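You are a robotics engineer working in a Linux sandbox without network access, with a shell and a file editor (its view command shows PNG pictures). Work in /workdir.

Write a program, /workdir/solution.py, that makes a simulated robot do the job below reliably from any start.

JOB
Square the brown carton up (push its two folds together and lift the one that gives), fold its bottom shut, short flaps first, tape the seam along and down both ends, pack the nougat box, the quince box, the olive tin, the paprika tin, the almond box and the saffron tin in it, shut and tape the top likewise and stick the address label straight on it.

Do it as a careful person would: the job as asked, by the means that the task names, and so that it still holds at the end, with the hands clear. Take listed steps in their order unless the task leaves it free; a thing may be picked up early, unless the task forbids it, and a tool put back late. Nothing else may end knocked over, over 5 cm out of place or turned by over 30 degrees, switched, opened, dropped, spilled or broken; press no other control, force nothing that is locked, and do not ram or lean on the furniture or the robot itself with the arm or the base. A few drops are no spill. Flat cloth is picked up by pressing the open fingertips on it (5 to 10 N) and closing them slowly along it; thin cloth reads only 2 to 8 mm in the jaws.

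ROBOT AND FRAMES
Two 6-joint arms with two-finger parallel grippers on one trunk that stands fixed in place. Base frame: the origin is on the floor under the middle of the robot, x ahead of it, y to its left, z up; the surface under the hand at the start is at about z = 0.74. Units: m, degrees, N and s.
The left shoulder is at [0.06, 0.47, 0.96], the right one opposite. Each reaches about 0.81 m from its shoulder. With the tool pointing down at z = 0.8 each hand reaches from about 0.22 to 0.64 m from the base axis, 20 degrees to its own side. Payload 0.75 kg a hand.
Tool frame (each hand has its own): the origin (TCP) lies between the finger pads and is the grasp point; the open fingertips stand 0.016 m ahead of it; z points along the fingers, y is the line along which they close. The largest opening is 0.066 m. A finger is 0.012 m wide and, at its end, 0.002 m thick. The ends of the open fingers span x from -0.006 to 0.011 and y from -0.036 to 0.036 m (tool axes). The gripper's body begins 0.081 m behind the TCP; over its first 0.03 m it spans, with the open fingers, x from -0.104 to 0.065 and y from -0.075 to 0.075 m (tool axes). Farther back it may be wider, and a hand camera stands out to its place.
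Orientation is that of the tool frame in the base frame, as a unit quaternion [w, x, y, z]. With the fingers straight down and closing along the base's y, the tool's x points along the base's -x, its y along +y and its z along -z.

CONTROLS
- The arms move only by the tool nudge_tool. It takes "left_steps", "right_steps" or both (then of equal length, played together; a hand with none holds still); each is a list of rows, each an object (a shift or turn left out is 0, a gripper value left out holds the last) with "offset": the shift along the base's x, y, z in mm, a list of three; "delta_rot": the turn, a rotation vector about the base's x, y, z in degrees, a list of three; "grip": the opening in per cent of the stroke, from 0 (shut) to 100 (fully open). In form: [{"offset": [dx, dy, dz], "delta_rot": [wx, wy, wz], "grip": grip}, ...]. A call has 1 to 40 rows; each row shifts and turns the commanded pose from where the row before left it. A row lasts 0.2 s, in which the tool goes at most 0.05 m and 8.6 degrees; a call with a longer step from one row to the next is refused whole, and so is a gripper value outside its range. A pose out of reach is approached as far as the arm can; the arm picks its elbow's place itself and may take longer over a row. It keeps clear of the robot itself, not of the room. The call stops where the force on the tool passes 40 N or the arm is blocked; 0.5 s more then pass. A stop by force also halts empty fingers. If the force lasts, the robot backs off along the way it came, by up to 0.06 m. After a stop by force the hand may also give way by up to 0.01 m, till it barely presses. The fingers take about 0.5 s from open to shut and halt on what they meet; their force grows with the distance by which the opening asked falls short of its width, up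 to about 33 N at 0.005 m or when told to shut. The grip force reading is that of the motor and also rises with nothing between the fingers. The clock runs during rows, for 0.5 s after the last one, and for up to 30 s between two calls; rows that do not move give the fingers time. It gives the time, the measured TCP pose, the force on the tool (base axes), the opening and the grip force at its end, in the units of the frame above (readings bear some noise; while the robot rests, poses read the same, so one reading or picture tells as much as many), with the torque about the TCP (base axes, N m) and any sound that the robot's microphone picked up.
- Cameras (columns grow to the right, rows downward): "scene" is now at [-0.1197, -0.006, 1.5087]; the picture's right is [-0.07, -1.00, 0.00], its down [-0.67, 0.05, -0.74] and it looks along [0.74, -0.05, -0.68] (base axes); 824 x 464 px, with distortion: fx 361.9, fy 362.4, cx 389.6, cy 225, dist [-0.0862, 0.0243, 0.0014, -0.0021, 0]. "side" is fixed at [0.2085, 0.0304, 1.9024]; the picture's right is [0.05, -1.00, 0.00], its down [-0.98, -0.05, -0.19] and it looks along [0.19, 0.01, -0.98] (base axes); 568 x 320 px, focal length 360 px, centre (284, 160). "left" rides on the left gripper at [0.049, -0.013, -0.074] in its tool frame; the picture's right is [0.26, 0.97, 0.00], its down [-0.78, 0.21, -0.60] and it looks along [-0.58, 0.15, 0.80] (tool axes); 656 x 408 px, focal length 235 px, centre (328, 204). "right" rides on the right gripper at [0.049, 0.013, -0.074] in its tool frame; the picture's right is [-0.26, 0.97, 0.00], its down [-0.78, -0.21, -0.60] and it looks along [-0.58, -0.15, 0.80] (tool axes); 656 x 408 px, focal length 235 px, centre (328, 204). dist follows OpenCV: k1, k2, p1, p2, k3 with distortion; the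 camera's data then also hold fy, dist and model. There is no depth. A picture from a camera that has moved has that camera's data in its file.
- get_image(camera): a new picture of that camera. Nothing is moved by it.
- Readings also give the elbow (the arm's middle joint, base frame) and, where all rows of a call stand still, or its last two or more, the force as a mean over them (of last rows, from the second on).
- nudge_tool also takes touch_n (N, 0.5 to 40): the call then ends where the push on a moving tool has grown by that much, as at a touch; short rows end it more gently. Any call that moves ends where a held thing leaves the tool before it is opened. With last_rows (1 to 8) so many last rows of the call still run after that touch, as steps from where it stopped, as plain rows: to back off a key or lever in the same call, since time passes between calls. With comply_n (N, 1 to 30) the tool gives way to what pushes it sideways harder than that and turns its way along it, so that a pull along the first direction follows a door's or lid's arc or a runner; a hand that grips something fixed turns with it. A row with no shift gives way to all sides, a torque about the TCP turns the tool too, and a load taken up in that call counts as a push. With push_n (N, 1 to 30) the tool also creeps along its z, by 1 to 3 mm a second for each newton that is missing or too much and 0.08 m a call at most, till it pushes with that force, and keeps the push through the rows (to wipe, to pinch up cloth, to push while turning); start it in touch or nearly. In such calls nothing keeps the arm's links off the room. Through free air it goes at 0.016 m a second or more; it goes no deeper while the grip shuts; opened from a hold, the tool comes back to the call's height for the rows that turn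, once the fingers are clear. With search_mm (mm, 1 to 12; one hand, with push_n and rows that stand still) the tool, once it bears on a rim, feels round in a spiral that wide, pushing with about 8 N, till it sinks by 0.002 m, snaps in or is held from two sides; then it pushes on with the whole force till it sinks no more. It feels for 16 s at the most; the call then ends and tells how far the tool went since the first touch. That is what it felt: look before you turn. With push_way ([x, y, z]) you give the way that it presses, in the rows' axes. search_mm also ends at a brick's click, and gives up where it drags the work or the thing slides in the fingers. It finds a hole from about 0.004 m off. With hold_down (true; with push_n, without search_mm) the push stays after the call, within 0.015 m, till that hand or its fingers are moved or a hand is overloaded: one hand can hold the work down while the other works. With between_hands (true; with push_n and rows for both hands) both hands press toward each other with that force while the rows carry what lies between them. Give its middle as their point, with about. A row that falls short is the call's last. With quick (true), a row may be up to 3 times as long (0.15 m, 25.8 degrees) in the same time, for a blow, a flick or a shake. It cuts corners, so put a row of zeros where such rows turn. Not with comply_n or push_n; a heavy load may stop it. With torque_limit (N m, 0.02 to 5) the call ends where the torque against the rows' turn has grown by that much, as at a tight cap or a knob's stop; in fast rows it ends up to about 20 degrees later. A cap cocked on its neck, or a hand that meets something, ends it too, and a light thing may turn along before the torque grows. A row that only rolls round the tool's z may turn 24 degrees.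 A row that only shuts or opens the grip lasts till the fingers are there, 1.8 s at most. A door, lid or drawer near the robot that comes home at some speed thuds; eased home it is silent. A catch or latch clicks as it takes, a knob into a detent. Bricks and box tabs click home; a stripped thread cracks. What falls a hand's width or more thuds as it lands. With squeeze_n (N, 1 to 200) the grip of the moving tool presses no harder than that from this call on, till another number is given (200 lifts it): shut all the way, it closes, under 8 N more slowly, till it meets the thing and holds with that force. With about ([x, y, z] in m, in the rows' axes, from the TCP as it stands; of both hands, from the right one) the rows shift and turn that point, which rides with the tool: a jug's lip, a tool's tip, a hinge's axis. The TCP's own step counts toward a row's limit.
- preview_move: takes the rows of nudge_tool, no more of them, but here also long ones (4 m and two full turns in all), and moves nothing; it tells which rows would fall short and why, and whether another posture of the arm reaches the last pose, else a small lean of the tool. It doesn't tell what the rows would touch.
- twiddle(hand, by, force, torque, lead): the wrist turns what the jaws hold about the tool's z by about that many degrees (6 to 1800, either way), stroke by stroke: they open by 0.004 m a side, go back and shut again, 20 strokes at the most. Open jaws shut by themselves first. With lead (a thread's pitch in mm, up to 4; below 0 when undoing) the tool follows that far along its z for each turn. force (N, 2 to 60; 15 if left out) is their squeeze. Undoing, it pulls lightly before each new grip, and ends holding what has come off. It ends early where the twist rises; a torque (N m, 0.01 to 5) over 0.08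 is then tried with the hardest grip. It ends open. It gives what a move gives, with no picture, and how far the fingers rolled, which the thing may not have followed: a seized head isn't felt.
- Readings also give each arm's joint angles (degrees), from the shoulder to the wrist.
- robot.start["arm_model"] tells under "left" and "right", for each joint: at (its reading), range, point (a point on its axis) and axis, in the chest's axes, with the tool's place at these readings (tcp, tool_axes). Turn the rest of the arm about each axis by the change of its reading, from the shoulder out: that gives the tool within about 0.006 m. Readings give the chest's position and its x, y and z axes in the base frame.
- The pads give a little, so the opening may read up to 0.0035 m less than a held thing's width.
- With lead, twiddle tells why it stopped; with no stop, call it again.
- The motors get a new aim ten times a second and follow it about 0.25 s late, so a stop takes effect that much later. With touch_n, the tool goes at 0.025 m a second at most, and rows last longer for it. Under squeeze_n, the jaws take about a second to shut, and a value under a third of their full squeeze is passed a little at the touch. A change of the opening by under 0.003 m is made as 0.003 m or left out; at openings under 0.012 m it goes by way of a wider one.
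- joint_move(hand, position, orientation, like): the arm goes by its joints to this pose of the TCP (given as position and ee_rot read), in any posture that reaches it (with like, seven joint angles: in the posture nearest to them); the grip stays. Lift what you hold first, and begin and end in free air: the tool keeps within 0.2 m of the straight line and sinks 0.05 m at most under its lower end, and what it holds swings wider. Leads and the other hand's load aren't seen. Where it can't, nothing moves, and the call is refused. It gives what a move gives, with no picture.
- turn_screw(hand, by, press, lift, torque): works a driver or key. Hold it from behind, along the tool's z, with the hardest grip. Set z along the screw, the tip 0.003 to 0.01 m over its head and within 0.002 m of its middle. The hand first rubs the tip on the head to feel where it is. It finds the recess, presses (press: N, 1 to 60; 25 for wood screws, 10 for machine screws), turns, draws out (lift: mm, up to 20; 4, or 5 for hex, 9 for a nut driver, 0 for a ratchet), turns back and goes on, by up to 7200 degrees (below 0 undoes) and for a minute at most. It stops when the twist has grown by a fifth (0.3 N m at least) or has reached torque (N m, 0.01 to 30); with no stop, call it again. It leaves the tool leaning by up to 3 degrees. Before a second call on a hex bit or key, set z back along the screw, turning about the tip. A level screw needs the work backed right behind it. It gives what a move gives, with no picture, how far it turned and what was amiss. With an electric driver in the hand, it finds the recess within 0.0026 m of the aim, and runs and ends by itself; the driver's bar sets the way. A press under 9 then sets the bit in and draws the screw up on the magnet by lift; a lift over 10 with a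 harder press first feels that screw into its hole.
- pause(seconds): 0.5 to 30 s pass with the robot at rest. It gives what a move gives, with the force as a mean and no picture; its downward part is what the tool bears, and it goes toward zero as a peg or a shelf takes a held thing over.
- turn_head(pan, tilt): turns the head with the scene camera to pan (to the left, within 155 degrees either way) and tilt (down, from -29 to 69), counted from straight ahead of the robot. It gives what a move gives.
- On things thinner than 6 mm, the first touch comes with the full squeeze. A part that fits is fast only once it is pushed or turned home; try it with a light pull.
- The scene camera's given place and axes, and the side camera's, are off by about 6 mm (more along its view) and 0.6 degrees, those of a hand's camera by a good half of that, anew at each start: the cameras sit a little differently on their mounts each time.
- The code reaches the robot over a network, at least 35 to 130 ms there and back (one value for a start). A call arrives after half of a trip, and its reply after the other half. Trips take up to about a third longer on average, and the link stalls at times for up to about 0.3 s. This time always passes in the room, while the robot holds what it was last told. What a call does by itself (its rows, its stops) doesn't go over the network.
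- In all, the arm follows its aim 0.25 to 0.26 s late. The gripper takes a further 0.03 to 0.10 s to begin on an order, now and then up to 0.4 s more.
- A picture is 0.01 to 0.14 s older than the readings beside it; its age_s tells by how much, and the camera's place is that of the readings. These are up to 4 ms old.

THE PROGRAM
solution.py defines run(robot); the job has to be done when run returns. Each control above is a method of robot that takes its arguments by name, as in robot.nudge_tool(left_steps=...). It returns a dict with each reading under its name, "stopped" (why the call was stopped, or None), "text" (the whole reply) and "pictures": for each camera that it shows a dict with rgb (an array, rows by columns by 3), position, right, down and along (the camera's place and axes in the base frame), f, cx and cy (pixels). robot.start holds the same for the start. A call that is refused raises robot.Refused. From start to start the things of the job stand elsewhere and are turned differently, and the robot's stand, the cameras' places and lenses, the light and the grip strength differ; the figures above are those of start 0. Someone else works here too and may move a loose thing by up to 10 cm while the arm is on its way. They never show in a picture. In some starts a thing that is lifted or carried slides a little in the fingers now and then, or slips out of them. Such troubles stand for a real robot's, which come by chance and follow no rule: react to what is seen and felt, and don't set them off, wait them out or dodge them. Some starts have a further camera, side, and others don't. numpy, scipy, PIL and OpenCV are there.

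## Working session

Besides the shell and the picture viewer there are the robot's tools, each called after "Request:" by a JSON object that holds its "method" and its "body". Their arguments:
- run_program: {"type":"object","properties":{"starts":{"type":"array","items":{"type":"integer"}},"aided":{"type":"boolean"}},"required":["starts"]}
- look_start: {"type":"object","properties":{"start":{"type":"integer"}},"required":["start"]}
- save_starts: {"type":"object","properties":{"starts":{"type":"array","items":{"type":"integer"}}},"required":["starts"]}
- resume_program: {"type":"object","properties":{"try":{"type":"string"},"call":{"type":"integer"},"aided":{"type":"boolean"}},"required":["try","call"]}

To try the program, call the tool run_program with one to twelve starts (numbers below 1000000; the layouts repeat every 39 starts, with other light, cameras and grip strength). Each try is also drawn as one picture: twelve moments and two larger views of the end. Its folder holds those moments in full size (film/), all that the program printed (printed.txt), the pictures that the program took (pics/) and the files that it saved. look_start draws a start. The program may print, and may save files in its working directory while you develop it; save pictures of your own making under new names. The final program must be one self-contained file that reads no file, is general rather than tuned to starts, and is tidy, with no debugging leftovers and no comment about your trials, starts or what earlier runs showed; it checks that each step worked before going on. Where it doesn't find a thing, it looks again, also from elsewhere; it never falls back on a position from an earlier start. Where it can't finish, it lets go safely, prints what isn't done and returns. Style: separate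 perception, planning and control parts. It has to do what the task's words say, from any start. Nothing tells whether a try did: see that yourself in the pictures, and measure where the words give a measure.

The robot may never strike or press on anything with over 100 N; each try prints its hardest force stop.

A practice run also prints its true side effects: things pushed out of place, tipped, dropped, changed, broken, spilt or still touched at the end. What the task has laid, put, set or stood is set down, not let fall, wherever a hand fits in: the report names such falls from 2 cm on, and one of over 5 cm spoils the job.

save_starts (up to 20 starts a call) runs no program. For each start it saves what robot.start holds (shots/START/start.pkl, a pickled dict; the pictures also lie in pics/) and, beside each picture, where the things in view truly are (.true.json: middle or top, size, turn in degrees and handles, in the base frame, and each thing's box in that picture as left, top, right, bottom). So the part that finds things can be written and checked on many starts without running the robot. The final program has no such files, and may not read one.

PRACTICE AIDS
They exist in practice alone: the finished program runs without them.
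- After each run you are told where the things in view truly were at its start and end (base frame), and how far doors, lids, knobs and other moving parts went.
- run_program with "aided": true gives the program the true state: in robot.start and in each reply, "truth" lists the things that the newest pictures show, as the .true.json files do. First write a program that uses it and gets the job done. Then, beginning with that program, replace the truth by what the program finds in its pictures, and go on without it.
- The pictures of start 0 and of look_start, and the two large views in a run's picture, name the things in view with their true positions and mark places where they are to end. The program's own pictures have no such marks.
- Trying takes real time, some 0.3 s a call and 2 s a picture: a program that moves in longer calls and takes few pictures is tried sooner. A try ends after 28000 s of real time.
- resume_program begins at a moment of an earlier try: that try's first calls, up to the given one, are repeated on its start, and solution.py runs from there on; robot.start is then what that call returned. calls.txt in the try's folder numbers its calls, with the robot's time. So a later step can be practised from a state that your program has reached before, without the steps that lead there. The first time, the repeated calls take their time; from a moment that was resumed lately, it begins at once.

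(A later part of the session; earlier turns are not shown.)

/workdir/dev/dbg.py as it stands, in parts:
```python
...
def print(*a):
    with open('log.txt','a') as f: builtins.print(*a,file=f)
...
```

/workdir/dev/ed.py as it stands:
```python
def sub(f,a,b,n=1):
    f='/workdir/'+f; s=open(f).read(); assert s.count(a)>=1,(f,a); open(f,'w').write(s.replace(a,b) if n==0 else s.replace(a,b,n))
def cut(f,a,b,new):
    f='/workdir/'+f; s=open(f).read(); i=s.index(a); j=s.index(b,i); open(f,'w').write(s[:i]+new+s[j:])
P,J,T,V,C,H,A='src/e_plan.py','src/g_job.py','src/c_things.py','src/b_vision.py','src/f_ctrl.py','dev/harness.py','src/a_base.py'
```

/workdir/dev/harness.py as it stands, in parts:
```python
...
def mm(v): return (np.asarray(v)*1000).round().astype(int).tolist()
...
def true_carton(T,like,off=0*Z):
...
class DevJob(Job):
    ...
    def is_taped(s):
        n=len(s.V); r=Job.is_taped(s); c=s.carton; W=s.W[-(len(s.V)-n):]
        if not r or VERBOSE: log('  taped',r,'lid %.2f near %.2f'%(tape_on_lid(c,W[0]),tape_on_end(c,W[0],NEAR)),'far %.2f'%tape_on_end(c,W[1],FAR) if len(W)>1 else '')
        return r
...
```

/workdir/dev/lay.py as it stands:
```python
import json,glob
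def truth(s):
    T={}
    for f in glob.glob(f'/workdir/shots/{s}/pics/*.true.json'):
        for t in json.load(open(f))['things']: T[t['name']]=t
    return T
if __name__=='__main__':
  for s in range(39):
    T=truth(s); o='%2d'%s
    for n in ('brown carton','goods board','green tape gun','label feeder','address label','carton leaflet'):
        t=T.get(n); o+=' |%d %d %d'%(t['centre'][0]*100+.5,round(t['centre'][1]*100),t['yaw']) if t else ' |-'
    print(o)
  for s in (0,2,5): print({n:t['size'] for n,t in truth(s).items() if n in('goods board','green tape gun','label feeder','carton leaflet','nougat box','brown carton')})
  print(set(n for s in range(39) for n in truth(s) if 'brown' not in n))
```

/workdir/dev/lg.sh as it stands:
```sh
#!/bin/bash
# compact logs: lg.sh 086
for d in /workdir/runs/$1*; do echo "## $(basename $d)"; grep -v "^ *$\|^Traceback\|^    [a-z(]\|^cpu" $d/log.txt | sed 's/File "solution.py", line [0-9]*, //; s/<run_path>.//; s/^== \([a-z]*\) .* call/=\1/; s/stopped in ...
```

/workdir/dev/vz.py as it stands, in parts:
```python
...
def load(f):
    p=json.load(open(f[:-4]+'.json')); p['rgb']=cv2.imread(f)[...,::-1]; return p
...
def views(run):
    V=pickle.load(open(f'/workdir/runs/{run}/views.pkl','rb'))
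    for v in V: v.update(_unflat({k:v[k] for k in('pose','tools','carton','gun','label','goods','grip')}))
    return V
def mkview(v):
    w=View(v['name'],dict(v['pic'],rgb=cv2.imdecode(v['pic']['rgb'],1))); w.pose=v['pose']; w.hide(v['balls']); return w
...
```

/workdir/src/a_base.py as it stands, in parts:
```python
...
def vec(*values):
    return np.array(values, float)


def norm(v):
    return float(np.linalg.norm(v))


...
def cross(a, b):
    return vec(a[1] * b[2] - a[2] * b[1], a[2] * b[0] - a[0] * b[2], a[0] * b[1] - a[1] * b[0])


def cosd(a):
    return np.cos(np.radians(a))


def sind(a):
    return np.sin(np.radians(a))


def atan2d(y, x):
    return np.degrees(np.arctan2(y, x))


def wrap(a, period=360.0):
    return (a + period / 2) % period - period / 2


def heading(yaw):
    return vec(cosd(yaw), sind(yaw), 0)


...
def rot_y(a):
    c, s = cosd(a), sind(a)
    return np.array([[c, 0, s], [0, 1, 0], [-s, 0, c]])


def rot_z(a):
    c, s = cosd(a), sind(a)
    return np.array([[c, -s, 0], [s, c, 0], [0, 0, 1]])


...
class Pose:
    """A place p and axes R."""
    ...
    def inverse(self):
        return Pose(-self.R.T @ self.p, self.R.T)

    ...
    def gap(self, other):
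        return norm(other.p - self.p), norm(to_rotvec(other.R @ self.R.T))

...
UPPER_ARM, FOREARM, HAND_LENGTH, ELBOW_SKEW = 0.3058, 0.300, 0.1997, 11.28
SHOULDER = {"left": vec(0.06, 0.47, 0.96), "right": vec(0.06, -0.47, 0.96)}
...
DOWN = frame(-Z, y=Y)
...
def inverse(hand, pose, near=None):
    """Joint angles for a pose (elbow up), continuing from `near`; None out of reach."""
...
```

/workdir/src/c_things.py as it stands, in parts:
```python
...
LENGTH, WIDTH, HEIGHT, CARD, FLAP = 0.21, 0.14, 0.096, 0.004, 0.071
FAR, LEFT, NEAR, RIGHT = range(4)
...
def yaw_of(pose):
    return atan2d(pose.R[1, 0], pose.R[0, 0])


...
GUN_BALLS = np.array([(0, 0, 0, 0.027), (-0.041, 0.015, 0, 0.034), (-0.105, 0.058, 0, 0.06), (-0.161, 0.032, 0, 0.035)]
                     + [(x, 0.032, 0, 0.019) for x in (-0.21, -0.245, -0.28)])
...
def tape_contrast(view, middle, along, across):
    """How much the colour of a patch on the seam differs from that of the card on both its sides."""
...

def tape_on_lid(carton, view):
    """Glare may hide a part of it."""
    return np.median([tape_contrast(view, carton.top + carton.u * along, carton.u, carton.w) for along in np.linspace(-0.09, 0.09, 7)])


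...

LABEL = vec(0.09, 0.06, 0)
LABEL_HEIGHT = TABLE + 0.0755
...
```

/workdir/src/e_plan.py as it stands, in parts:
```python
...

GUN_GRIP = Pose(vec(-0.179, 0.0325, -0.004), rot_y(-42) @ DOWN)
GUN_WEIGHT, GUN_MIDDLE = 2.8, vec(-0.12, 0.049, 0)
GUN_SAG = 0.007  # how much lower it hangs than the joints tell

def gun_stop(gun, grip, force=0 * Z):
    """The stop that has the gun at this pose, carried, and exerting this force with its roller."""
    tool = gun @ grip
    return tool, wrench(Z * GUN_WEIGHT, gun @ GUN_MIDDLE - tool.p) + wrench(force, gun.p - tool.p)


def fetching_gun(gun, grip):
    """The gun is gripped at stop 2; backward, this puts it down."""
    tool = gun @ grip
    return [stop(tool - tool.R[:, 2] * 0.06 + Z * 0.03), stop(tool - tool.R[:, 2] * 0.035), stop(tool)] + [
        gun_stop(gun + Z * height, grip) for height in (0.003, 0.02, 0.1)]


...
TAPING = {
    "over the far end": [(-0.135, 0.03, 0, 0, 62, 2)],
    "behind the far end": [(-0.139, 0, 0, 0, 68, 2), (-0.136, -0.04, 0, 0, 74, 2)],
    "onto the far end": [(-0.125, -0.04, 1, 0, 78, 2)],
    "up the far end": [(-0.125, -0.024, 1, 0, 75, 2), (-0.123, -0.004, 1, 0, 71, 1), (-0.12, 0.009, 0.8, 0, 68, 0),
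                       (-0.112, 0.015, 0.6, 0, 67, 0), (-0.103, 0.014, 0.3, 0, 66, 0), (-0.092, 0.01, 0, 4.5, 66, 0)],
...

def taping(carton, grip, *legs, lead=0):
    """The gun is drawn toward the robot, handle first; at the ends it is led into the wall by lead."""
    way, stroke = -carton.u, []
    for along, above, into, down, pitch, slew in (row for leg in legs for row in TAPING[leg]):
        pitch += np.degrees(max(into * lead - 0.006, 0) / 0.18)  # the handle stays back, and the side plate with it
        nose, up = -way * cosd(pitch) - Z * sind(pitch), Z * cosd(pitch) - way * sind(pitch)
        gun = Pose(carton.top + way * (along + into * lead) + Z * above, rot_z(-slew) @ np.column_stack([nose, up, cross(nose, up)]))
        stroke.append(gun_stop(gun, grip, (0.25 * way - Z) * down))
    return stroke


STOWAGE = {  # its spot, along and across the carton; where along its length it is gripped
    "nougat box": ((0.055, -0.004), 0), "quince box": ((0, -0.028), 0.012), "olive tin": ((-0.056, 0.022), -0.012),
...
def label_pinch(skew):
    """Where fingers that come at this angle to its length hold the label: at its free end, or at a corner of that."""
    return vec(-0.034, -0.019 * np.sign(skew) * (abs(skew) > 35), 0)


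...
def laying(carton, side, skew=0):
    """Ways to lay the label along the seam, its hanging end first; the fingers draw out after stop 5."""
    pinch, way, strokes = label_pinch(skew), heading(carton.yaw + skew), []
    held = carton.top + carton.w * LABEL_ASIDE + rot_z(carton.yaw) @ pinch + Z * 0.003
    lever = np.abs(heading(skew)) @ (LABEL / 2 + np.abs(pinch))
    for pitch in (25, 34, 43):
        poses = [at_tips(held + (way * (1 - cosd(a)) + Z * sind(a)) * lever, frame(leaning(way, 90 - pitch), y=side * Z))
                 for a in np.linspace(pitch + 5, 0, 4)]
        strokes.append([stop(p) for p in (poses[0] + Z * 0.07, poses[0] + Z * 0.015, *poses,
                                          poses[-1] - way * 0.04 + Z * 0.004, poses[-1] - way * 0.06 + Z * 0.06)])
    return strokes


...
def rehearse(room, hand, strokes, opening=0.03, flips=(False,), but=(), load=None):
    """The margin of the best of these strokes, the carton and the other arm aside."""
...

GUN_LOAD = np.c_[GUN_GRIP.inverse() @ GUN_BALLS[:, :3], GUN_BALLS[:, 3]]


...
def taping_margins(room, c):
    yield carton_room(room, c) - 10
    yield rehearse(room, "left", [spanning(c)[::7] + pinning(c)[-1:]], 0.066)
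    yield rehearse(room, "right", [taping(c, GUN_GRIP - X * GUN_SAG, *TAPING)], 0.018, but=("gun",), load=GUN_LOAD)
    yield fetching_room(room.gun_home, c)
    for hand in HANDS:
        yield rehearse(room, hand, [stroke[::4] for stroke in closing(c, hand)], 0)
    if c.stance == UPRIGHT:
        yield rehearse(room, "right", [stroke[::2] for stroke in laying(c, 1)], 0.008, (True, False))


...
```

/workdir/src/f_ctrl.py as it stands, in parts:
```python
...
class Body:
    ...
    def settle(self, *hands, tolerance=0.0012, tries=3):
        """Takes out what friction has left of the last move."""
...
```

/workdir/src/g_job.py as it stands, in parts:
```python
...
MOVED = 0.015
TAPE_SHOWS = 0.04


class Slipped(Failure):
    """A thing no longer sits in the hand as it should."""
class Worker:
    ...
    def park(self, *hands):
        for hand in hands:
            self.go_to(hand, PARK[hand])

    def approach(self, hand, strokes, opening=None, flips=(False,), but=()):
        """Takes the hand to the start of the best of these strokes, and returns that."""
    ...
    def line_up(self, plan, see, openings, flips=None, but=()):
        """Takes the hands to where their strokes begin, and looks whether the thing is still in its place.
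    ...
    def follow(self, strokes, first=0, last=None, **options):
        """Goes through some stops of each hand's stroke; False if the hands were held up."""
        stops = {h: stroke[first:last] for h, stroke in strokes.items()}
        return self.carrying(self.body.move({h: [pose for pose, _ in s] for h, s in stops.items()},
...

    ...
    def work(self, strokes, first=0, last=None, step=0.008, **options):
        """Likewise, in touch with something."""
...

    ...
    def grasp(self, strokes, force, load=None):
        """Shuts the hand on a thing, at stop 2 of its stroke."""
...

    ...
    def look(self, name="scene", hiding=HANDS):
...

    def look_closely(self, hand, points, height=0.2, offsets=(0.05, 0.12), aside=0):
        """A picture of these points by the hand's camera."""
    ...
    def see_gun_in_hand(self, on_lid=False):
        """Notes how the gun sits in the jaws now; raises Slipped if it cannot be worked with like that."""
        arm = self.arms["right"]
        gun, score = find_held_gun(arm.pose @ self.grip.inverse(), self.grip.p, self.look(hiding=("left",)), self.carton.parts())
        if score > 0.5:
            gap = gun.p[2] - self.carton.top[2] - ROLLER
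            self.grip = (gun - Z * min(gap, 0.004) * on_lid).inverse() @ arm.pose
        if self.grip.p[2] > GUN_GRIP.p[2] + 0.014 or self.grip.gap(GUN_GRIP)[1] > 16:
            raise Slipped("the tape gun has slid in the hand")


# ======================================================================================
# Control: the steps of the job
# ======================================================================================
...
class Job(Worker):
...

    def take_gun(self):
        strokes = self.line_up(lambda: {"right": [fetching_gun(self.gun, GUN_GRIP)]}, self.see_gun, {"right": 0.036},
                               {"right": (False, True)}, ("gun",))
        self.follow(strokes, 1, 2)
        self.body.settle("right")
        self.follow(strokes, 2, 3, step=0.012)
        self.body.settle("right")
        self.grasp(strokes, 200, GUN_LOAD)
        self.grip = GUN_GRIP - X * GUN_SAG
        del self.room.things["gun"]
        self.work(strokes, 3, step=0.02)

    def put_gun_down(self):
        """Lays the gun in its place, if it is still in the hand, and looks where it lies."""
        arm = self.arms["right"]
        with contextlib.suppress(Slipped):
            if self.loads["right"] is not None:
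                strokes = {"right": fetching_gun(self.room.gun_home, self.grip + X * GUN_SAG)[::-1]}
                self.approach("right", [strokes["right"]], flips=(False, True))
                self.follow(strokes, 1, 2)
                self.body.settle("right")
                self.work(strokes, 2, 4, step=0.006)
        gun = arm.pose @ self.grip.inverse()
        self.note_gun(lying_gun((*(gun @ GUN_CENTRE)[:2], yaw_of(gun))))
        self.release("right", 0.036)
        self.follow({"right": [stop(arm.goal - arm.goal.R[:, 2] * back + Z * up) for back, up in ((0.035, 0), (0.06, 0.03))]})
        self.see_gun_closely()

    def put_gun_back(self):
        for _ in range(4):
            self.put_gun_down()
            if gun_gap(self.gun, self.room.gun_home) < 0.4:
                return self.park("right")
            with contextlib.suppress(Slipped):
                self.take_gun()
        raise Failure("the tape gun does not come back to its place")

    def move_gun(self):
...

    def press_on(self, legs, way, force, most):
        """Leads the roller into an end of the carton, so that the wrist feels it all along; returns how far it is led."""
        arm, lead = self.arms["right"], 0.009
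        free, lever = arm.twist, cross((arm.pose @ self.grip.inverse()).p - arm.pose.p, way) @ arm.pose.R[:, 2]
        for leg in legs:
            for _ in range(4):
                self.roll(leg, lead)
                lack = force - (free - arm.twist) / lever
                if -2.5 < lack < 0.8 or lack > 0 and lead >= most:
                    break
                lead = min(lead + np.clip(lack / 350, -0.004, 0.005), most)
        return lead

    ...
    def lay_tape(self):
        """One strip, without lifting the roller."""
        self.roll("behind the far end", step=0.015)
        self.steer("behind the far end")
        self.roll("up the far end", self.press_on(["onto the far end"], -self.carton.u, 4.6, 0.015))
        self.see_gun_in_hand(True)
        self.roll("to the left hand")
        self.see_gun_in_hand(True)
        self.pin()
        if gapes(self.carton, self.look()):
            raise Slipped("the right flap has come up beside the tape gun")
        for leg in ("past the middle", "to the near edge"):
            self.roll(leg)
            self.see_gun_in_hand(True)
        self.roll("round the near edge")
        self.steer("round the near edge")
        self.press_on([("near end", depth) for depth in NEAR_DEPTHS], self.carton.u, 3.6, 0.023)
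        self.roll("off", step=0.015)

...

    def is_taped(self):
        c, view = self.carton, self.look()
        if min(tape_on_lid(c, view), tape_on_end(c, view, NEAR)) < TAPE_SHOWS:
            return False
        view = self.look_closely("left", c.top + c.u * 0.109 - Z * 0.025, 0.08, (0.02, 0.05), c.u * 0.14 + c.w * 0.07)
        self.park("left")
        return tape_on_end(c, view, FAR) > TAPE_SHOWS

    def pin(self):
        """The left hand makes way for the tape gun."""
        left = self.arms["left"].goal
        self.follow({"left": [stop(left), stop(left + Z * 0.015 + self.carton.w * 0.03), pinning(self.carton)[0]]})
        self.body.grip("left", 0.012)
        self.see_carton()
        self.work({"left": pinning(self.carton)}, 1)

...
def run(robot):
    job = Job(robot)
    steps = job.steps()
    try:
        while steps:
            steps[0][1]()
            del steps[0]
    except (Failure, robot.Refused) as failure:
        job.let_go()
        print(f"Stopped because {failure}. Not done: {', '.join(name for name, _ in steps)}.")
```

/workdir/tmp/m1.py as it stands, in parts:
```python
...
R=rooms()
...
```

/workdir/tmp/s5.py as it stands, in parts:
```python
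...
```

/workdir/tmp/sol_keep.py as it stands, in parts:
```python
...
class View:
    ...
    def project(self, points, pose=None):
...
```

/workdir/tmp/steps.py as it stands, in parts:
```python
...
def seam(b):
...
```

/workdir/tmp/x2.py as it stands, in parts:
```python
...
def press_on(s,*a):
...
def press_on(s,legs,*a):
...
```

```bash
cd /workdir && export PYTHONPATH=dev:tmp:$PYTHONPATH OMP_NUM_THREADS=1 && python3 - <<'E'
from ed import *
# far-end press
sub(J,'''    def press_on(self, legs, way, force, most):
        """Leads the roller into an end of the carton, so that the wrist feels it all along; returns how far it is led."""
        arm, lead = self.arms["right"], 0.009
''','''    def press_on(self, legs, way, force, lead, most):
        """Leads the roller into an end of the carton, so that the wrist feels it all along; returns how far it is led."""
        arm = self.arms["right"]
''')
sub(J,'-self.carton.u, 4.6, 0.015))','-self.carton.u, 5.2, 0.012, 0.02))')
sub(J,'self.carton.u, 3.6, 0.023)','self.carton.u, 3.6, 0.009, 0.023)')
# easing
cut(P,'def taping(carton, grip','STOWAGE = {','''def rolling_gun(roller, way, pitch, slew):
    nose, up = -way * cosd(pitch) - Z * sind(pitch), Z * cosd(pitch) - way * sind(pitch)
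    return Pose(roller, rot_z(-slew) @ np.column_stack([nose, up, cross(nose, up)]))


def taping(carton, grip, *legs, lead=0, ease=8):
    """The gun is drawn toward the robot, handle first; at the ends it is led into the wall by lead.

    Where the elbow would be nearly straight, the handle turns toward the shoulder, by ease at most.
    """
    way, stroke = -carton.u, []
    for along, above, into, down, pitch, slew in (row for leg in legs for row in TAPING[leg]):
        pitch += np.degrees(max(into * lead - 0.006, 0) / 0.18)  # the handle stays back, and the side plate with it
        for turn in np.linspace(0, ease, 9):
            gun = rolling_gun(carton.top + way * (along + into * lead) + Z * above, way, pitch - 0.7 * turn, slew + turn)
            if norm(gun @ grip @ (-Z * HAND_LENGTH) - SHOULDER["right"]) < 0.594:
                break
        stroke.append(gun_stop(gun, grip, (0.25 * way - Z) * down))
    return stroke


''')
sub(P,'GUN_GRIP - X * GUN_SAG, *TAPING)], 0.018, but=("gun",), load=GUN_LOAD)','GUN_GRIP - X * GUN_SAG, *TAPING, ease=1.5)], 0.018, but=("gun",),\n                   load=gun_load(GUN_GRIP))')
# grips
sub(P,'GUN_GRIP = Pose(vec(-0.179, 0.0325, -0.004), rot_y(-42) @ DOWN)\n','GUN_GRIP, *MOVING_GRIPS = (Pose(vec(-0.179, 0.0325, -0.004), rot_y(tilt) @ DOWN) for tilt in (-42, -10, 15))\n')
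sub(P,'''GUN_LOAD = np.c_[GUN_GRIP.inverse() @ GUN_BALLS[:, :3], GUN_BALLS[:, 3]]
''','''def gun_grip(room, gun):
    """The working grip or, if the gun lies too near something for that, one that does for moving it."""
    def margin(grip):
        return rehearse(room, "right", [fetching_gun(gun, grip)], 0.036, (False, True), ("gun", "table")) + 6 * (grip is GUN_GRIP)

    return GUN_GRIP if margin(GUN_GRIP) > 0 else max([GUN_GRIP, *MOVING_GRIPS], key=margin)
''')
sub(P,'''def gun_stop(gun, grip''','''def gun_load(grip):
    return np.c_[grip.inverse() @ GUN_BALLS[:, :3], GUN_BALLS[:, 3]]


def gun_stop(gun, grip''')
cut(J,'    def take_gun(self):','    def put_gun_down','''    def take_gun(self):
        strokes = self.line_up(lambda: {"right": [fetching_gun(self.gun, gun_grip(self.room, self.gun))]}, self.see_gun,
                               {"right": 0.036}, {"right": (False, True)}, ("gun",))
        grip = self.gun.inverse() @ strokes["right"][2][0]
        self.follow(strokes, 1, 2)
        self.body.settle("right")
        self.follow(strokes, 2, 3, step=0.012)
        self.body.settle("right")
        self.grasp(strokes, 200, gun_load(grip))
        self.grip = grip - X * GUN_SAG
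        del self.room.things["gun"]
        self.work(strokes, 3, step=0.02)

''')
sub(J,'''            self.grip = (gun - Z * min(gap, 0.004) * on_lid).inverse() @ arm.pose
        if self.grip.p[2] > GUN_GRIP.p[2] + 0.014 or self.grip.gap(GUN_GRIP)[1] > 16:
            raise Slipped("the tape gun has slid in the hand")
''','''            self.grip = (gun - Z * min(gap, 0.004) * on_lid).inverse() @ arm.pose
        self.check_grip()

    def check_grip(self):
        if self.grip.p[2] > GUN_GRIP.p[2] + 0.014 or self.grip.gap(GUN_GRIP)[1] > 16:
            raise Slipped("the tape gun does not sit right in the hand")
''')
sub(J,'''                self.take_gun()
                self.approach("right", [taping''','''                self.take_gun()
                self.check_grip()
                self.approach("right", [taping''')
# tape checks
cut(T,'def tape_on_lid','LABEL = vec','''def tape_on_lid(carton, view, places):
    """How plainly the tape shows at these places along the seam."""
    return [tape_contrast(view, carton.top + carton.u * along, carton.u, carton.w) for along in places]


def tape_on_end(carton, view, side):
    """Likewise, from the edge of this end down."""
    wall = carton.wall(side)
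    return [tape_contrast(view, wall @ vec(0, CARD / 2, HEIGHT / 2 - depth), Z, wall.R[:, 0]) for depth in (0.01, 0.018, 0.03)]


''')
cut(J,'    def is_taped(self):','    def pin(self)','''    def is_taped(self):
        """The head sees the near end, faintly for the glare; the left hand looks at the far end."""
        c, view = self.carton, self.look()
        if np.median(tape_on_lid(c, view, np.linspace(-0.09, 0.09, 7))) < 0.05 or np.median(tape_on_end(c, view, NEAR)) < 0.025:
            return False
        view = self.look_closely("left", c.top + c.u * 0.109 - Z * 0.025, 0.08, (0.02, 0.05), c.u * 0.14 + c.w * 0.07)
        self.park("left")
        return min(tape_on_end(c, view, FAR)) > 0.09 and min(tape_on_lid(c, view, (0.06, 0.09))) > 0.2

''')
sub(J,'TAPE_SHOWS = 0.04\n','')
sub(J,'except (Failure, robot.Refused) as failure:','except Exception as failure:')
sub(H,"'lid %.2f near %.2f'%(tape_on_lid(c,W[0]),tape_on_end(c,W[0],NEAR)),'far %.2f'%tape_on_end(c,W[1],FAR) if len(W)>1 else '')","'lid %.2f near %.2f'%(np.median(tape_on_lid(c,W[0],np.linspace(-.09,.09,7))),np.median(tape_on_end(c,W[0],NEAR))),*(['far',mm(tape_on_end(c,W[1],FAR)+tape_on_lid(c,W[1],(.06,.09)))] if len(W)>1 else []))")
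E
grep -n "GUN_LOAD" src/*.py dev/*.py | head; sed -n '/^class Pose/,/^def /p' src/a_base.py | head -50; time python3 tmp/s5.py
```

```text
class Pose:
    """A place p and axes R."""

    def __init__(self, p, R):
        self.p, self.R = np.asarray(p, float), R

    def __matmul__(self, other):
        if isinstance(other, Pose):
            return Pose(self.p + self.R @ other.p, self.R @ other.R)
        return np.asarray(other, float) @ self.R.T + self.p

    def __add__(self, shift):
        return Pose(self.p + shift, self.R)

    def __sub__(self, shift):
        return Pose(self.p - shift, self.R)

    def inverse(self):
        return Pose(-self.R.T @ self.p, self.R.T)

    def turned(self, R, about):
        return Pose(about + R @ (self.p - about), R @ self.R)

    def gap(self, other):
        return norm(other.p - self.p), norm(to_rotvec(other.R @ self.R.T))

    def towards(self, other, part):
        turn = from_rotvec(to_rotvec(other.R @ self.R.T) * part)
        return Pose(self.p + (other.p - self.p) * part, turn @ self.R)


UPPER_ARM, FOREARM, HAND_LENGTH, ELBOW_SKEW = 0.3058, 0.300, 0.1997, 11.28
SHOULDER = {"left": vec(0.06, 0.47, 0.96), "right": vec(0.06, -0.47, 0.96)}
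MIRROR = {"left": -1, "right": 1}
JOINT_RANGE = np.array([[-175, 175], [-104, 70], [2, 178], [-175, 175], [-105, 126], [-175, 175]], float)
JOINT_SLACK = vec(0, 0, 0, 0, 0, 7)  # a roll that falls so far short does no harm
WRIST_TO_TOOL = np.array([[0, 0, 1], [0, 1, 0], [-1, 0, 0]], float)
TIP = 0.016
DOWN = frame(-Z, y=Y)


def arm_chain(hand, q):
0 0.0 [449, -262] [370, -60] 28 [63, 22, 4, 11, 22, 37] [370, -60] 28 [63, 17, 11, 22, 15, 36, 18]
2 0.6 [366, -299] [370, -90] 28 [34, 25, 11, 48, 15, 35] [370, -60] 28 [32, 17, 11, 76, 15, 36, 18]
9 0.0 [503, -257] [355, -90] 33 [47, 22, 10, 7, 19, 32] [370, -60] 28 [63, 17, 11, 44, 15, 36, 18]
11 0.0 [462, -260] [355, -60] 33 [47, 29, 4, 21, 16, 33] [370, -60] 28 [63, 17, 11, 34, 15, 36, 18]
15 0.9 [432, -161] [370, -60] 28 [21, 22, 4, 1, 22, 37] [370, -45] 28 [33, 15, 10, 15, 14, 35, 18]
16 0.5 [417, -218] [370, -60] 28 [23, 22, 4, 9, 22, 37] [370, -45] 28 [36, 15, 10, 23, 14, 35, 18]
17 0.0 [405, -265] [355, -60] 33 [42, 29, 4, 19, 16, 33] [370, -60] 28 [24, 17, 11, 25, 15, 36, 18]
19 0.0 [497, -256] [355, -90] 28 [48, 26, 6, 11, 15, 37] [370, -60] 28 [58, 17, 11, 43, 15, 36, 18]
22 0.0 [425, -274] [370, -90] 28 [59, 25, 11, 5, 15, 35] [370, -60] 28 [63, 17, 11, 35, 15, 36, 18]
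23 0.0 [426, -251] [370, -60] 28 [63, 22, 4, 11, 22, 37] [370, -60] 28 [63, 17, 11, 11, 15, 36, 18]
25 0.0 [440, -262] [370, -90] 28 [52, 25, 11, 7, 15, 35] [370, -60] 28 [58, 17, 11, 37, 15, 36, 18]
29 0.0 [429, -264] [355, -60] 33 [47, 29, 4, 14, 16, 33] [370, -60] 28 [63, 17, 11, 21, 15, 36, 18]
34 0.0 [478, -259] [355, -75] 33 [47, 27, 5, 12, 18, 32] [370, -60] 28 [63, 17, 11, 39, 15, 36, 18]
35 1.2 [422, -151] [370, -60] 28 [19, 22, 4, 3, 22, 37] [370, -45] 28 [31, 15, 10, 18, 14, 35, 18]
37 0.0 [459, -261] [355, -60] 33 [47, 29, 4, 23, 16, 33] [370, -60] 28 [63, 17, 11, 35, 15, 36, 18]
real	2m1.329s
user	3m40.339s
sys	0m0.066s
```

```bash
cd /workdir && export PYTHONPATH=dev:tmp:$PYTHONPATH OMP_NUM_THREADS=1 && ls runs/113_start228 runs/113_start228/film | head -40; cat > tmp/l1.py <<'E'
from vz import *
import sys
for run in sys.argv[1:]:
    V=views(run); out=[]
    for v in V:
        if any(b in('take_label','stick_label') for b in v['by']) or v['by'][0]=='see_feeder':
            t=v['T'].get('address label'); c=true_carton(v['T'],v['carton']) if v['name']=='scene' else None
            out.append('%d %s/%s %s%s'%(v['n'],v['name'][0],v['by'][0][:9],t and (mm(t['centre']),t['yaw'],t['tilt']),c and ' c%.0f/%.0f est %.0f'%(c.yaw,c.corner,v['carton'].yaw) or ''))
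    print(run,'lab yaw %.0f'%yaw_of(V[-1]['label'].pose)); print('  '+'\n  '.join(out))
E
python3 tmp/l1.py 113_start228 113_start199 113_start226
```

```text
runs/113_start228:
calls.txt
film
film.png
log.txt
pics
printed.txt
snaps.pkl
solution.py
views.pkl

runs/113_start228/film:
00_0s.png
01_140s.png
02_378s.png
03_465s.png
04_636s.png
05_774s.png
06_849s.png
07_936s.png
08_956s.png
09_970s.png
10_1043s.png
11_1090s.png
113_start228 lab yaw -2
  533 r/look_clos ([429, -508, 815], -92.0, 0)
  537 r/see_feede ([429, -508, 815], -92.0, 0)
  546 s/take_labe ([320, -473, 1007], -1.0, 89) c29/92 est 29
  550 s/see_carto ([396, -53, 935], -52.0, 34) c29/91 est 29
  571 s/stick_lab ([392, -58, 840], -52.0, 1) c29/92 est 30
113_start199 lab yaw -18
  515 r/look_clos ([416, -535, 815], -108.0, 0)
  519 r/see_feede ([416, -535, 815], -108.0, 0)
  531 s/take_labe ([324, -471, 1009], 0.0, 91)
  535 s/see_carto ([380, -68, 940], -57.0, 42) c38/90 est 38
  556 s/stick_lab ([374, -74, 840], -59.0, 1)
113_start226 lab yaw 37
  532 r/look_clos ([436, -511, 815], -53.0, 0)
  534 r/see_feede ([436, -511, 815], -53.0, 0)
  542 s/take_labe ([337, -469, 1006], 0.0, 90)
  546 s/see_carto ([401, -51, 931], -57.0, 32) c33/90 est 33
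  566 s/stick_lab ([399, -55, 840], -58.0, 1)
```

```bash
cd /workdir && export PYTHONPATH=dev:tmp:$PYTHONPATH OMP_NUM_THREADS=1 && grep -n "^def " dev/vz.py && python3 - <<'E'
from vz import *
ims=[]
for run,ns in (('113_start228',(550,571)),('113_start199',(535,556)),('113_start226',(546,566))):
    for v in views(run):
        if v['n'] in ns:
            w=mkview(v); t=v['T']['address label']; uv=w.project(np.array([t['centre']]))[0].round().astype(int)
            im=(w.rgb*255).astype(np.uint8)[max(uv[1]-55,0):uv[1]+55,uv[0]-70:uv[0]+70]
            ims.append(cv2.resize(im,(420,330),interpolation=cv2.INTER_CUBIC))
            if v['n']==ns[0]: print(run,t,v['tools']['right'].R.round(2).tolist(),mm(v['tools']['right'].p))
cv2.imwrite('tmp/a.png',np.vstack([np.hstack(ims[0::2]),np.hstack(ims[1::2])])[:,:,::-1])
E
```

```text
7:def mm(v): return (np.asarray(v)*1000).round().astype(int).tolist()
8:def load(f):
10:def draw(view,things,box=None,k=2,size=None,reach=0,tint=None):
20:def montage(ims,cols,out='/workdir/tmp/a.png',names=()):
23:def shot(s,cam):
26:def survey(run):
33:def free_sizes():
40:def rooms():
46:def views(run):
50:def mkview(v):
52:def snap(run,n): return _unflat(pickle.load(open(f'/workdir/runs/{run}/snaps.pkl','rb'))[n])
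113_start228 {'name': 'address label', 'centre': [0.396, -0.053, 0.935], 'size': [0.06, 0.09, 0.0], 'yaw': -52.0, 'tilt': 34, 'foot_top_z': [0.911, 0.96]} [[-0.69, 0.31, 0.65], [0.72, 0.29, 0.63], [0.01, 0.91, -0.42]] [370, -80, 963]
113_start199 {'name': 'address label', 'centre': [0.38, -0.068, 0.94], 'size': [0.06, 0.09, 0.0], 'yaw': -57.0, 'tilt': 42, 'foot_top_z': [0.908, 0.972]} [[-0.41, 0.51, 0.75], [0.91, 0.23, 0.34], [0.0, 0.83, -0.56]] [349, -87, 975]
113_start226 {'name': 'address label', 'centre': [0.401, -0.051, 0.931], 'size': [0.06, 0.09, 0.0], 'yaw': -57.0, 'tilt': 32, 'foot_top_z': [0.908, 0.954]} [[-0.54, 0.36, 0.76], [0.84, 0.23, 0.49], [0.0, 0.91, -0.42]] [357, -79, 959]
```

View /workdir/tmp/a.png

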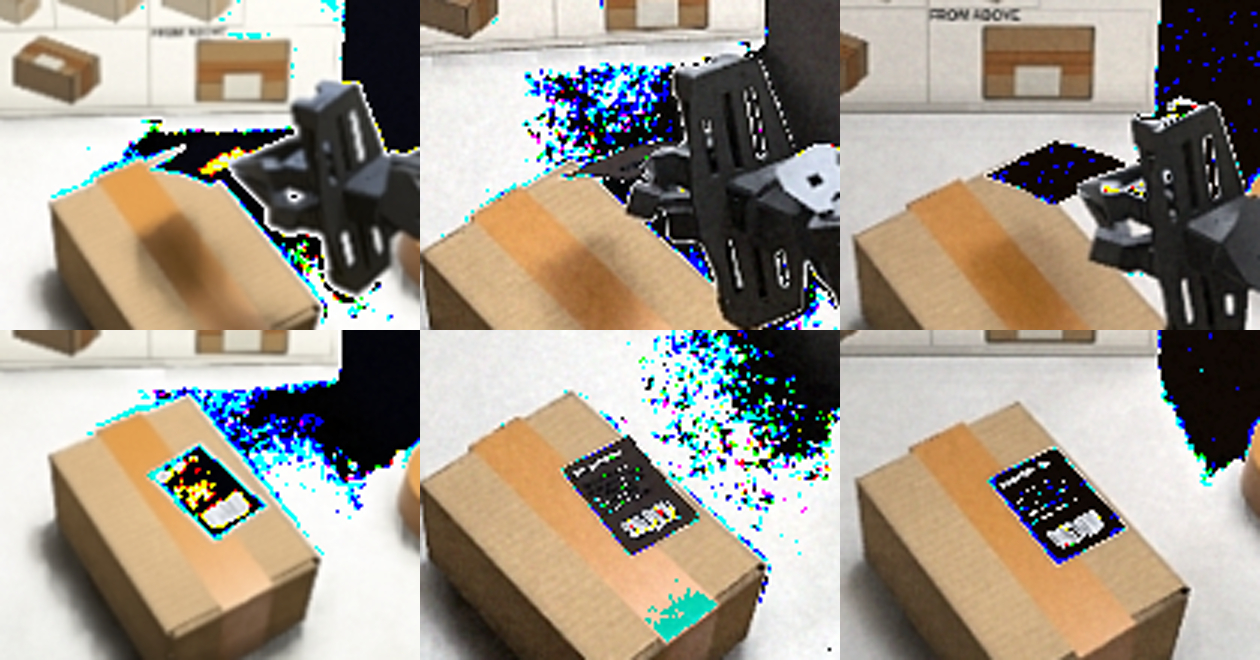

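```bash
cd /workdir && export PYTHONPATH=dev:tmp:$PYTHONPATH OMP_NUM_THREADS=1 && cat > tmp/l2.py <<'E'
from vz import *
import sys,glob,os
from multiprocessing import Pool
def one(run):
    try: V=pickle.load(open(f'/workdir/runs/{run}/views.pkl','rb'))
    except Exception: return
    V=[v for v in V if any(b in('take_label','stick_label') for b in v['by']) or v['by'][0]=='see_feeder']
    f=[v for v in V if v['by'][0]=='see_feeder']; a=[v for v in V if v['by'][0]=='see_carton']; e=[v for v in V if v['by'][0]=='stick_label']
    if not(f and a and e): return
    f,a,e=f[-1],a[-1],e[-1]; U=_unflat
    t0,t1,t2=[v['T'].get('address label') for v in (f,a,e)]
    if not(t0 and t2): return
    R0,R1=U(f['tools'])['right'].R,U(a['tools'])['right'].R; c=true_carton(e['T'],U(e['carton'])) or U(e['carton'])
    h=lambda R:atan2d(R[1,2],R[0,2]); p=lambda R:-np.degrees(np.arcsin(R[2,2]))
    return (round(wrap(h(R0)-t0['yaw']-90,180)),round(p(R0)),int(np.sign(R0[2,1])),round(t0['yaw']+90),'lay',round(wrap(h(R1)-c.yaw)),round(p(R1)),'air',t1 and (round(wrap(t1['yaw']+90-c.yaw,180)),t1['tilt']),'end',round(wrap(t2['yaw']+90-c.yaw,180)),'c%d'%c.corner,run[1:3]+run[9:])
if __name__=='__main__':
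    runs=[os.path.basename(d) for d in sorted(glob.glob('/workdir/runs/*')) if os.path.basename(d)[:3]>='098']
    for o in sorted((o for o in Pool().map(one,runs) if o),key=lambda o:o[:2]): print(*o)
E
sed -i 's/^from vz import \*/from vz import *\nfrom vz import _unflat/' tmp/l2.py; python3 tmp/l2.py
```

```text
-14 35 1 -18 lay -14 43 air (-8, 49) end -9 c90 04121
-13 35 1 -18 lay -13 34 air (-5, 42) end -7 c89 13199
-1 25 1 -8 lay -1 25 air (0, 34) end -1 c90 04124
-1 35 1 34 lay 0 25 air (1, 32) end 1 c89 04116
-1 35 1 24 lay 0 25 air (0, 35) end 0 c90 09177
-1 36 -1 -23 lay 0 25 air (-1, 34) end -1 c89 12181
0 25 1 -9 lay -1 25 air (-2, 31) end -2 c90 01108
0 25 1 -18 lay -1 25 air (-2, 35) end -2 c90 07130
0 25 1 -5 lay 0 25 air (-1, 34) end -1 c91 09167
0 25 1 0 lay 0 25 air (0, 35) end 0 c91 09173
0 25 1 -13 lay 0 25 air (0, 35) end -2 c89 09174
0 25 1 4 lay 0 25 air (-1, 34) end 0 c90 13179
0 34 1 -20 lay 0 25 air (0, 36) end 0 c90 13196
0 35 1 -21 lay -1 25 air (-1, 36) end -1 c89 01104
0 35 1 15 lay 0 25 air (0, 32) end 0 c91 04114
0 35 1 -11 lay 1 25 air (-2, 34) end -3 c90 04115
0 35 1 -20 lay 1 25 air (0, 34) end 0 c89 04118
0 35 1 18 lay 0 25 air (0, 34) end 0 c90 04123
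0 35 -1 9 lay 0 25 air (0, 32) end 0 c90 04125
0 35 -1 -32 lay -1 25 air (-1, 34) end 0 c91 07133
0 35 1 21 lay 0 25 air (0, 34) end -1 c90 07137
0 35 1 -25 lay 0 25 air (0, 34) end 0 c90 09166
0 35 1 -13 lay 0 25 air (-1, 34) end -1 c90 09175
0 35 -1 -33 lay 0 25 air (0, 34) end -1 c90 12152
0 35 -1 -31 lay 0 25 air (-1, 34) end 0 c90 12170
0 35 -1 -22 lay 0 25 air (0, 32) end 0 c91 12171
0 35 -1 -32 lay 0 25 air (-1, 34) end -1 c92 13172
0 35 1 37 lay 0 25 air (0, 32) end -1 c90 13226
0 35 1 26 lay 1 25 air (1, 35) end 1 c90 13229
0 35 1 15 lay -1 25 air (-1, 32) end -1 c90 13231
0 35 1 34 lay 0 25 air (1, 33) end 0 c90 13233
1 25 1 -6 lay 1 25 air (-1, 34) end -1 c90 12183
1 25 1 11 lay 0 25 air (-1, 36) end 0 c90 12184
1 35 1 22 lay 0 25 air (-1, 33) end -1 c90 09168
1 35 1 13 lay 1 25 air (0, 36) end -1 c90 12180
1 35 1 32 lay 0 25 air (-1, 33) end -1 c89 12185
1 35 1 25 lay 0 25 air (-1, 33) end -2 c89 13195
14 35 1 -2 lay 15 25 air (9, 34) end 9 c92 13228
60 35 1 3 lay 59 25 air (8, 34) end 3 c90 12161
60 35 1 0 lay 60 25 air (8, 33) end 3 c90 12178
60 35 1 7 lay 61 25 air (9, 34) end 3 c90 13197
61 35 1 15 lay 61 26 air (9, 34) end 3 c91 07237
```

```bash
cd /workdir && export PYTHONPATH=dev:tmp:$PYTHONPATH OMP_NUM_THREADS=1 && python3 - <<'E'
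from ed import *
sub(P,'''    pinch, way, strokes = label_pinch(skew), heading(carton.yaw + skew), []
''','''    skew *= 0.95 if abs(skew) > 35 else 0.4  # held at its end, it swings most of the way into line with the fingers
    pinch, way, strokes = label_pinch(skew), heading(carton.yaw + skew), []
''')
E
for s in 172 195 229 231; do dev/lg.sh 113_start$s 190 | sed 's/ t[0-9]* *=/ =/g; s/  */ /g' | sed -n '1p;/=folding/,/=taping/p' | sed '/=taping/q' | grep -v "^flat" ; done; sed -n '/    def shift(self/,/    def take_gun/p' src/g_job.py
```

```text
## 113_start172
=standing 100 =folding 109 t231 
 abreast 207 2.5/9 0.9/0 0.9/0 0.9/9 z 0 2
 span True [4, -1] c89.5 90 90
=taping 216 t462 
## 113_start195
=standing 100 =folding 109 t225 
 abreast 284 2.5/9 1.0/0 0.8/0 0.9/8 z 2 2
 span True [-1, -2] c89.5 90 90
=taping 293 t608 
## 113_start229
=standing 106 =folding 115 t230 
 abreast 228 2.4/7 0.8/-4 0.8/-2 0.9/4 z 2 1
 span True [1, -2] c90.2 90 90
=taping 237 t488 
## 113_start231
=standing 76 =folding 85 t183 
 abreast 226 2.3/7 1.0/0 0.7/-4 0.8/5 z 2 1
 span True [2, -3] c88.7 90 90
=taping 233 t491 
    def shift(self, hand, goal):
        strokes = self.line_up(lambda: {hand: shifting(self.carton, goal)}, self.see_carton, {hand: 0.03})
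        self.follow(strokes, 1, 2)
        self.body.grip(hand, 0, squeeze_n=200)
        self.work(strokes, 2, -1, step=0.015)
        self.body.grip(hand, 0.03)
        self.follow(strokes, -1)

    def clasp(self, goal):
        strokes = self.line_up(lambda: {h: clasping(self.carton, goal, h) for h in HANDS}, self.see_carton, both(0.048),
                               both((False, True)))
        self.follow(strokes, 1, 2)
        self.body.settle(*HANDS)
        self.work(strokes, 2, -2, turn=2)
        self.follow(strokes, -2)

    def bring_to(self, place, yaw):
        """Slides the standing carton till it is where this planner wants it, its x pointing about this way."""
        for _ in range(4):
            self.note_carton(self.carton.facing(yaw))
            goal = self.carton.moved(place(self.room, self.carton).numbers[:3])
            if self.carton.gap(goal) < 0.012:
                return
            hands, goal = sliding(self.room, self.carton, goal)
            if hands == HANDS:
                self.clasp(goal)
            else:
                self.shift(hands[0], goal)
            self.note_carton(goal)
            self.park(*HANDS)
            self.see_carton(radius=0.04)

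    def true_up(self, tolerance):
        """The flaps pass one another only if the walls stand square."""
        beyond, lack = 4.5, 0
        for _ in range(5):
            if abs(SQUARE - self.carton.corner) < tolerance:
                return
            self.bring_to(folding_place, -90)
            before, lack = lack, SQUARE - self.carton.corner
            if before:
                beyond = min(beyond + abs(lack), 40) if lack * before > 0 else 1
            strokes = self.line_up(lambda: {h: truing(self.carton, h, beyond) for h in HANDS}, self.see_carton, both(0.046),
                                   both((False, True)))
            self.follow(strokes, 1, 2)
            self.body.settle(*HANDS)
            self.work(strokes, 2, 4, step=0.005)
            self.follow(strokes, 4)
            self.park(*HANDS)
            self.see_which(*(self.carton.opened(corner) for corner in (90, 82, self.carton.corner)))

    def fold_short_flaps(self, more=0):
        """One that stays too high is folded again, that much deeper."""
        bottom = self.carton.stance == ON_FLAPS
        for more in range(more, more + 13, 4):
            if bottom:
                self.true_up(1.2)
                self.bring_to(folding_place, -90)
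            strokes = self.line_up(lambda: {h: [overfolding(self.carton, h, more)] for h in HANDS}, self.see_carton,
                                   both(0.03 * bottom))
            self.follow(strokes, 1, 2)
            self.body.settle(*HANDS)
            self.work(strokes, 2, 9, step=0.006)
            self.body.insist(*HANDS)
            self.hold(15)
            self.work(strokes, 9, -1, step=0.01)
            self.follow(strokes, -1)
            self.park(*HANDS)
            self.see_which(*(self.carton.with_flaps({FAR: far, NEAR: near}) for far in (83, 0) for near in (83, 0)),
                           *(self.carton.opened(corner) for corner in (60, 75) if bottom))
            self.see_carton({FAR: (-20, 92), NEAR: (-20, 92)})
            if min(self.carton.flaps[[FAR, NEAR]]) > SHUT_ENOUGH[self.carton.stance] - more / 2:
                return
        raise Failure("the short flaps do not stay folded")

    def shut_bottom(self):
        self.fold_short_flaps()
        self.shut_long_flaps()

    def fold_long_flaps(self, last):
        """Both at once, which keeps the carton in its place, unless one is well ahead; False if they jam."""
        strokes = self.line_up(lambda: {h: closing(self.carton, h, last) for h in HANDS}, self.see_carton, both(0))
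        self.follow(strokes, 1, 3)
        self.body.settle(*HANDS)
        left, right = self.carton.flaps[[LEFT, RIGHT]]
        if max(left, right) < max(25, min(left, right) + 18):
            return self.keep_abreast(strokes)
        first, second = HANDS[::1 if left > right else -1]
        held = [stop(strokes[first][-1][0], -Z * 22)] * (last == 90)
        return self.work({first: strokes[first] + held}, 3) and self.keep_abreast({second: strokes[second]})

    def keep_abreast(self, strokes):
        """Folds flaps with as much force as their creases turn out to need, so that no hand lags."""
        times = 1
        for first, last in ((3, 6), (6, 8), (8, 10), (10, None)):
            if not self.work(harder(strokes, times), first, last):
                return False
            times = np.clip(times * self.body.right.overload, 1, 2.6)
        return True

    def raise_long_flaps(self):
        for _ in range(3):
            if not self.fold_long_flaps(RAISED):
                self.withdraw(*HANDS)
            self.note_carton(self.carton.with_flaps({LEFT: 7, RIGHT: 7}))
            self.park(*HANDS)
            self.see_carton(dict.fromkeys((LEFT, RIGHT), (-90, 30)), 0.04)
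            if min(self.carton.flaps[[LEFT, RIGHT]]) > -35:
                return

    def shut_long_flaps(self):
        """Leaves the left hand holding both down."""
        for _ in range(4):
            self.bring_to(taping_station, 33)
            short = self.carton.flaps[[FAR, NEAR]]
            if self.fold_long_flaps(90) and self.body.right.shortfall[2] < 0.006 and self.span_long_flaps():
                return
            self.withdraw(*HANDS)
            self.park(*HANDS)
            self.see_which(*(self.carton.with_flaps(dict(enumerate((short[0], left, short[1], right))))
                             for left in (0, 35) for right in (0, 35)))
            self.see_carton(dict.fromkeys((LEFT, RIGHT), (-20, 90)))
            if max(self.carton.flaps[[LEFT, RIGHT]]) < sprung_back(self.carton) - 10:
                self.ease_jam()
            elif self.carton.stance == ON_FLAPS:
                self.true_up(1.6)
        raise Failure("the long flaps do not shut")

    def ease_jam(self):
        """Neither long flap got past the short ones, so these are folded flatter."""
        self.note_carton(self.carton.with_flaps(dict.fromkeys((FAR, NEAR), 78)))
        if self.carton.stance == ON_FLAPS:
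            return self.fold_short_flaps(4)
        self.bring_to(packing_station, 33)
        self.splay()
        self.fold_short_flaps(4)
        self.raise_long_flaps()

    def span_long_flaps(self):
        """The left hand lets its flap back and takes both over; returns whether it then holds them shut."""
        self.note_carton(self.carton.with_flaps(dict.fromkeys(range(4), 90)))
        left, rest = self.arms["left"].goal, sprung_back(self.carton)
        self.follow({"left": [stop(left + flap_arc(self.carton, a) + Z * 0.02 * (a < rest)) for a in (70, rest + 10, rest - 15)]},
                    step=0.012)
        self.note_carton(self.carton.with_flaps({LEFT: rest + 5}))
        strokes = {"left": spanning(self.carton)}
        self.approach("left", [strokes["left"]], 0.066, but=("right",))
        self.follow(strokes, 1, 2)
        self.body.settle("left")
        if not self.work(strokes, 2):
            return False
        self.note_carton(self.carton.with_flaps({LEFT: 90}))
        self.back_off("right", Z * 0.05 - self.carton.w * 0.04, Z * 0.08 - self.carton.w * 0.1)
        self.see_carton()
        miss = self.arms["left"].pose.p - spanning(self.carton)[-1][0].p
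        return abs(miss @ self.carton.w) < 0.012 and miss[2] < 0.006

    def take_gun(self):
```

```bash
cd /workdir && export PYTHONPATH=dev:tmp:$PYTHONPATH OMP_NUM_THREADS=1 && cat > tmp/f1.py <<'E'
from vz import *
from vz import _unflat as U
import sys
for run in sys.argv[1:]:
    V=pickle.load(open(f'/workdir/runs/{run}/views.pkl','rb')); o=[]
    for i,v in enumerate(V[:-1]):
        if v['by'][0]=='see_carton' and v['by'][1]=='fold_short_flaps' or v['by'][0]=='see_which' and v['by'][1]=='true_up':
            e=U(V[i+1]['carton']); t=true_carton(v['T'],U(v['carton']),v['off'])
            if v['by'][1]=='true_up': o.append('T%d c%.1f/%.1f'%(v['n'],t.corner if t else 0,e.corner))
            else: o.append('F%s%d c%.1f/%.1f %s/%s'%(e.stance[0],v['n'],t.corner if t else 0,e.corner,t and t.flaps[[0,2]].round().astype(int).tolist(),e.flaps[[0,2]].round().astype(int).tolist()))
    print(run[4:],' | '.join(o).replace(', ',' '))
E
python3 tmp/f1.py $(cd runs; ls -d 113*); grep -n "SHUT_ENOUGH\|^SQUARE" src/*.py; sed -n '/^def truing/,/^def splaying/p' src/e_plan.py
```

```text
start172 
start179 
start195 
start196 
start197 
start199 
start226 
start227 
start228 
start229 
start231 
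start233 
src/e_plan.py:262:SQUARE = 90.6  # folding the flaps takes a little off the corner's angle
src/e_plan.py:278:SHUT_ENOUGH = {ON_FLAPS: 84.5, UPRIGHT: 82}  # the long flaps jam on the edges of a short one that stands higher
src/e_plan.py:318:    out, more = carton.hinge(side).R[:, 1], more if carton.flaps[side] <= SHUT_ENOUGH[carton.stance] else -10
src/g_job.py:472:            if min(self.carton.flaps[[FAR, NEAR]]) > SHUT_ENOUGH[self.carton.stance] - more / 2:
def truing(carton, hand, beyond):
    """Ways to take a sharp corner of the standing carton between the fingers, push it so far beyond square and let it back."""
    sharp = 1 if carton.corner < SQUARE else -1
    out = unit(carton.pose.R @ (X * LENGTH + heading(carton.corner) * WIDTH * sharp))
    out = out * np.sign(out[1]) * (1 if hand == "left" else -1)
    near, far = (norm(X * LENGTH + heading(angle) * WIDTH) / 2 + 0.005 - 0.023 / np.tan(np.radians(angle / 2))
                 for angle in (90 + (carton.corner - 90) * sharp, 90 + (SQUARE - 90) * sharp + beyond))
    return [[stop(at_edge(carton.middle + out * reach + Z * up, frame(leaning(-out, tilt), x=-Z), BACK_EDGE))
             for reach, up in ((near + 0.045, 0.04), (near + 0.015, 0.022), (far, 0.02), (near + 0.005, 0.02), (near + 0.045, 0.04))]
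            for tilt in (70, 60, 52)]


SHORT_CREASE, LONG_CREASE = 0.0028, 0.0058  # N m per degree
SHUT_ENOUGH = {ON_FLAPS: 84.5, UPRIGHT: 82}  # the long flaps jam on the edges of a short one that stands higher
RAISED = 55  # a splayed flap that is folded in so far stays about upright


def folding(carton, side, stops, axes, way=1, pressing=True):
    """Fingertips that fold a flap in (or out, with way -1) through these stops of angle and radius.

    axes gives the tool's axes from the angle and the point of touch.
    """
    hinge, stroke = carton.hinge(side), []
    ahead, stiffness = -way * hinge.R[:, 1], (LONG_CREASE if side % 2 else SHORT_CREASE) * pressing
    spring = 48 if carton.stance == UPRIGHT and side % 2 and way > 0 else 24  # a flap that was splayed springs back farther
    for angle, radius in stops:
        along, face = Z * cosd(angle) + ahead * sind(angle), Z * sind(angle) - ahead * cosd(angle)
        point = hinge.p + Z * 0.001 + along * radius
        R = axes(angle, point)
        lean = atan2d(R[:, 2] @ ahead, -R[2, 2])
        if angle < -lean:  # then the flap's edge rides on the side of the fingers
            point, face = point + (along + R[:, 2]) * (0.07 - radius), -Z * sind(lean) - ahead * cosd(lean)
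        thickness = 0.0015 + 0.0085 * abs(face @ R[:, 0]) + 0.002 * abs(face @ R[:, 1])
        moment = stiffness * np.clip(angle - way * carton.flaps[side], 0, 0.22 * max(angle, 0) + spring)
        stroke.append(stop(at_edge(point + face * thickness, R, TIP_MIDDLE), -face * moment / radius))
    return stroke


def harder(strokes, times):
    return {hand: [(pose, push * times) for pose, push in stroke] for hand, stroke in strokes.items()}


def led_in(stroke, *offsets):
    """The stroke, after stops at these offsets from its first."""
    return [stop(stroke[0][0] + offset) for offset in offsets] + stroke


def overfolding(carton, hand, more=0):
    """A short flap is folded well past shut, so that it stays near shut, and let back; the hold is at stop 8.

    One that is shut enough is pressed too, less deeply, which holds the carton against the other hand.
    """
    side = short_side(carton, hand)
    out, more = carton.hinge(side).R[:, 1], more if carton.flaps[side] <= SHUT_ENOUGH[carton.stance] else -10
    if carton.stance == ON_FLAPS:
        deepest, radii = 141 + more, (0.052, 0.05, 0.045, 0.035, 0.026, 0.024, 0.024 - 0.0002 * max(more, 0))

        def axes(angle, point):
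            return frame(within_reach(hand, point, leaning(-out, np.interp(angle, (0, 100), (20, 5)))), x=-out)
    else:
        deepest, radii = 137 + more, (0.055, 0.055, 0.055, 0.048, 0.04, 0.04, 0.042)

        def axes(angle, point):
            if side == FAR:
                return frame(within_reach(hand, point, leaning(-carton.w, 20)), x=carton.w)
            return frame(within_reach(hand, point, leaning(-out, 22)), x=-out)

    first = min(carton.flaps[side], 85)
    angles = np.clip((first, 20, 45, 65, 90, 110, deepest), [first] + [100 if first > 50 else first] * 6, deepest)
    stops = [(a, np.interp(a, (0, 20, 45, 65, 90, 110, deepest), radii)) for a in angles]
    back = folding(carton, side, [(a, radii[4]) for a in (110, 80, 60)], axes, pressing=False)
    clear = (out * cosd(first) + Z * sind(first)) * 0.018
    return led_in(folding(carton, side, stops, axes), clear + Z * 0.04, clear) + back + [stop(back[-1][0] + Z * 0.07)]


def splaying(carton, hand):
```

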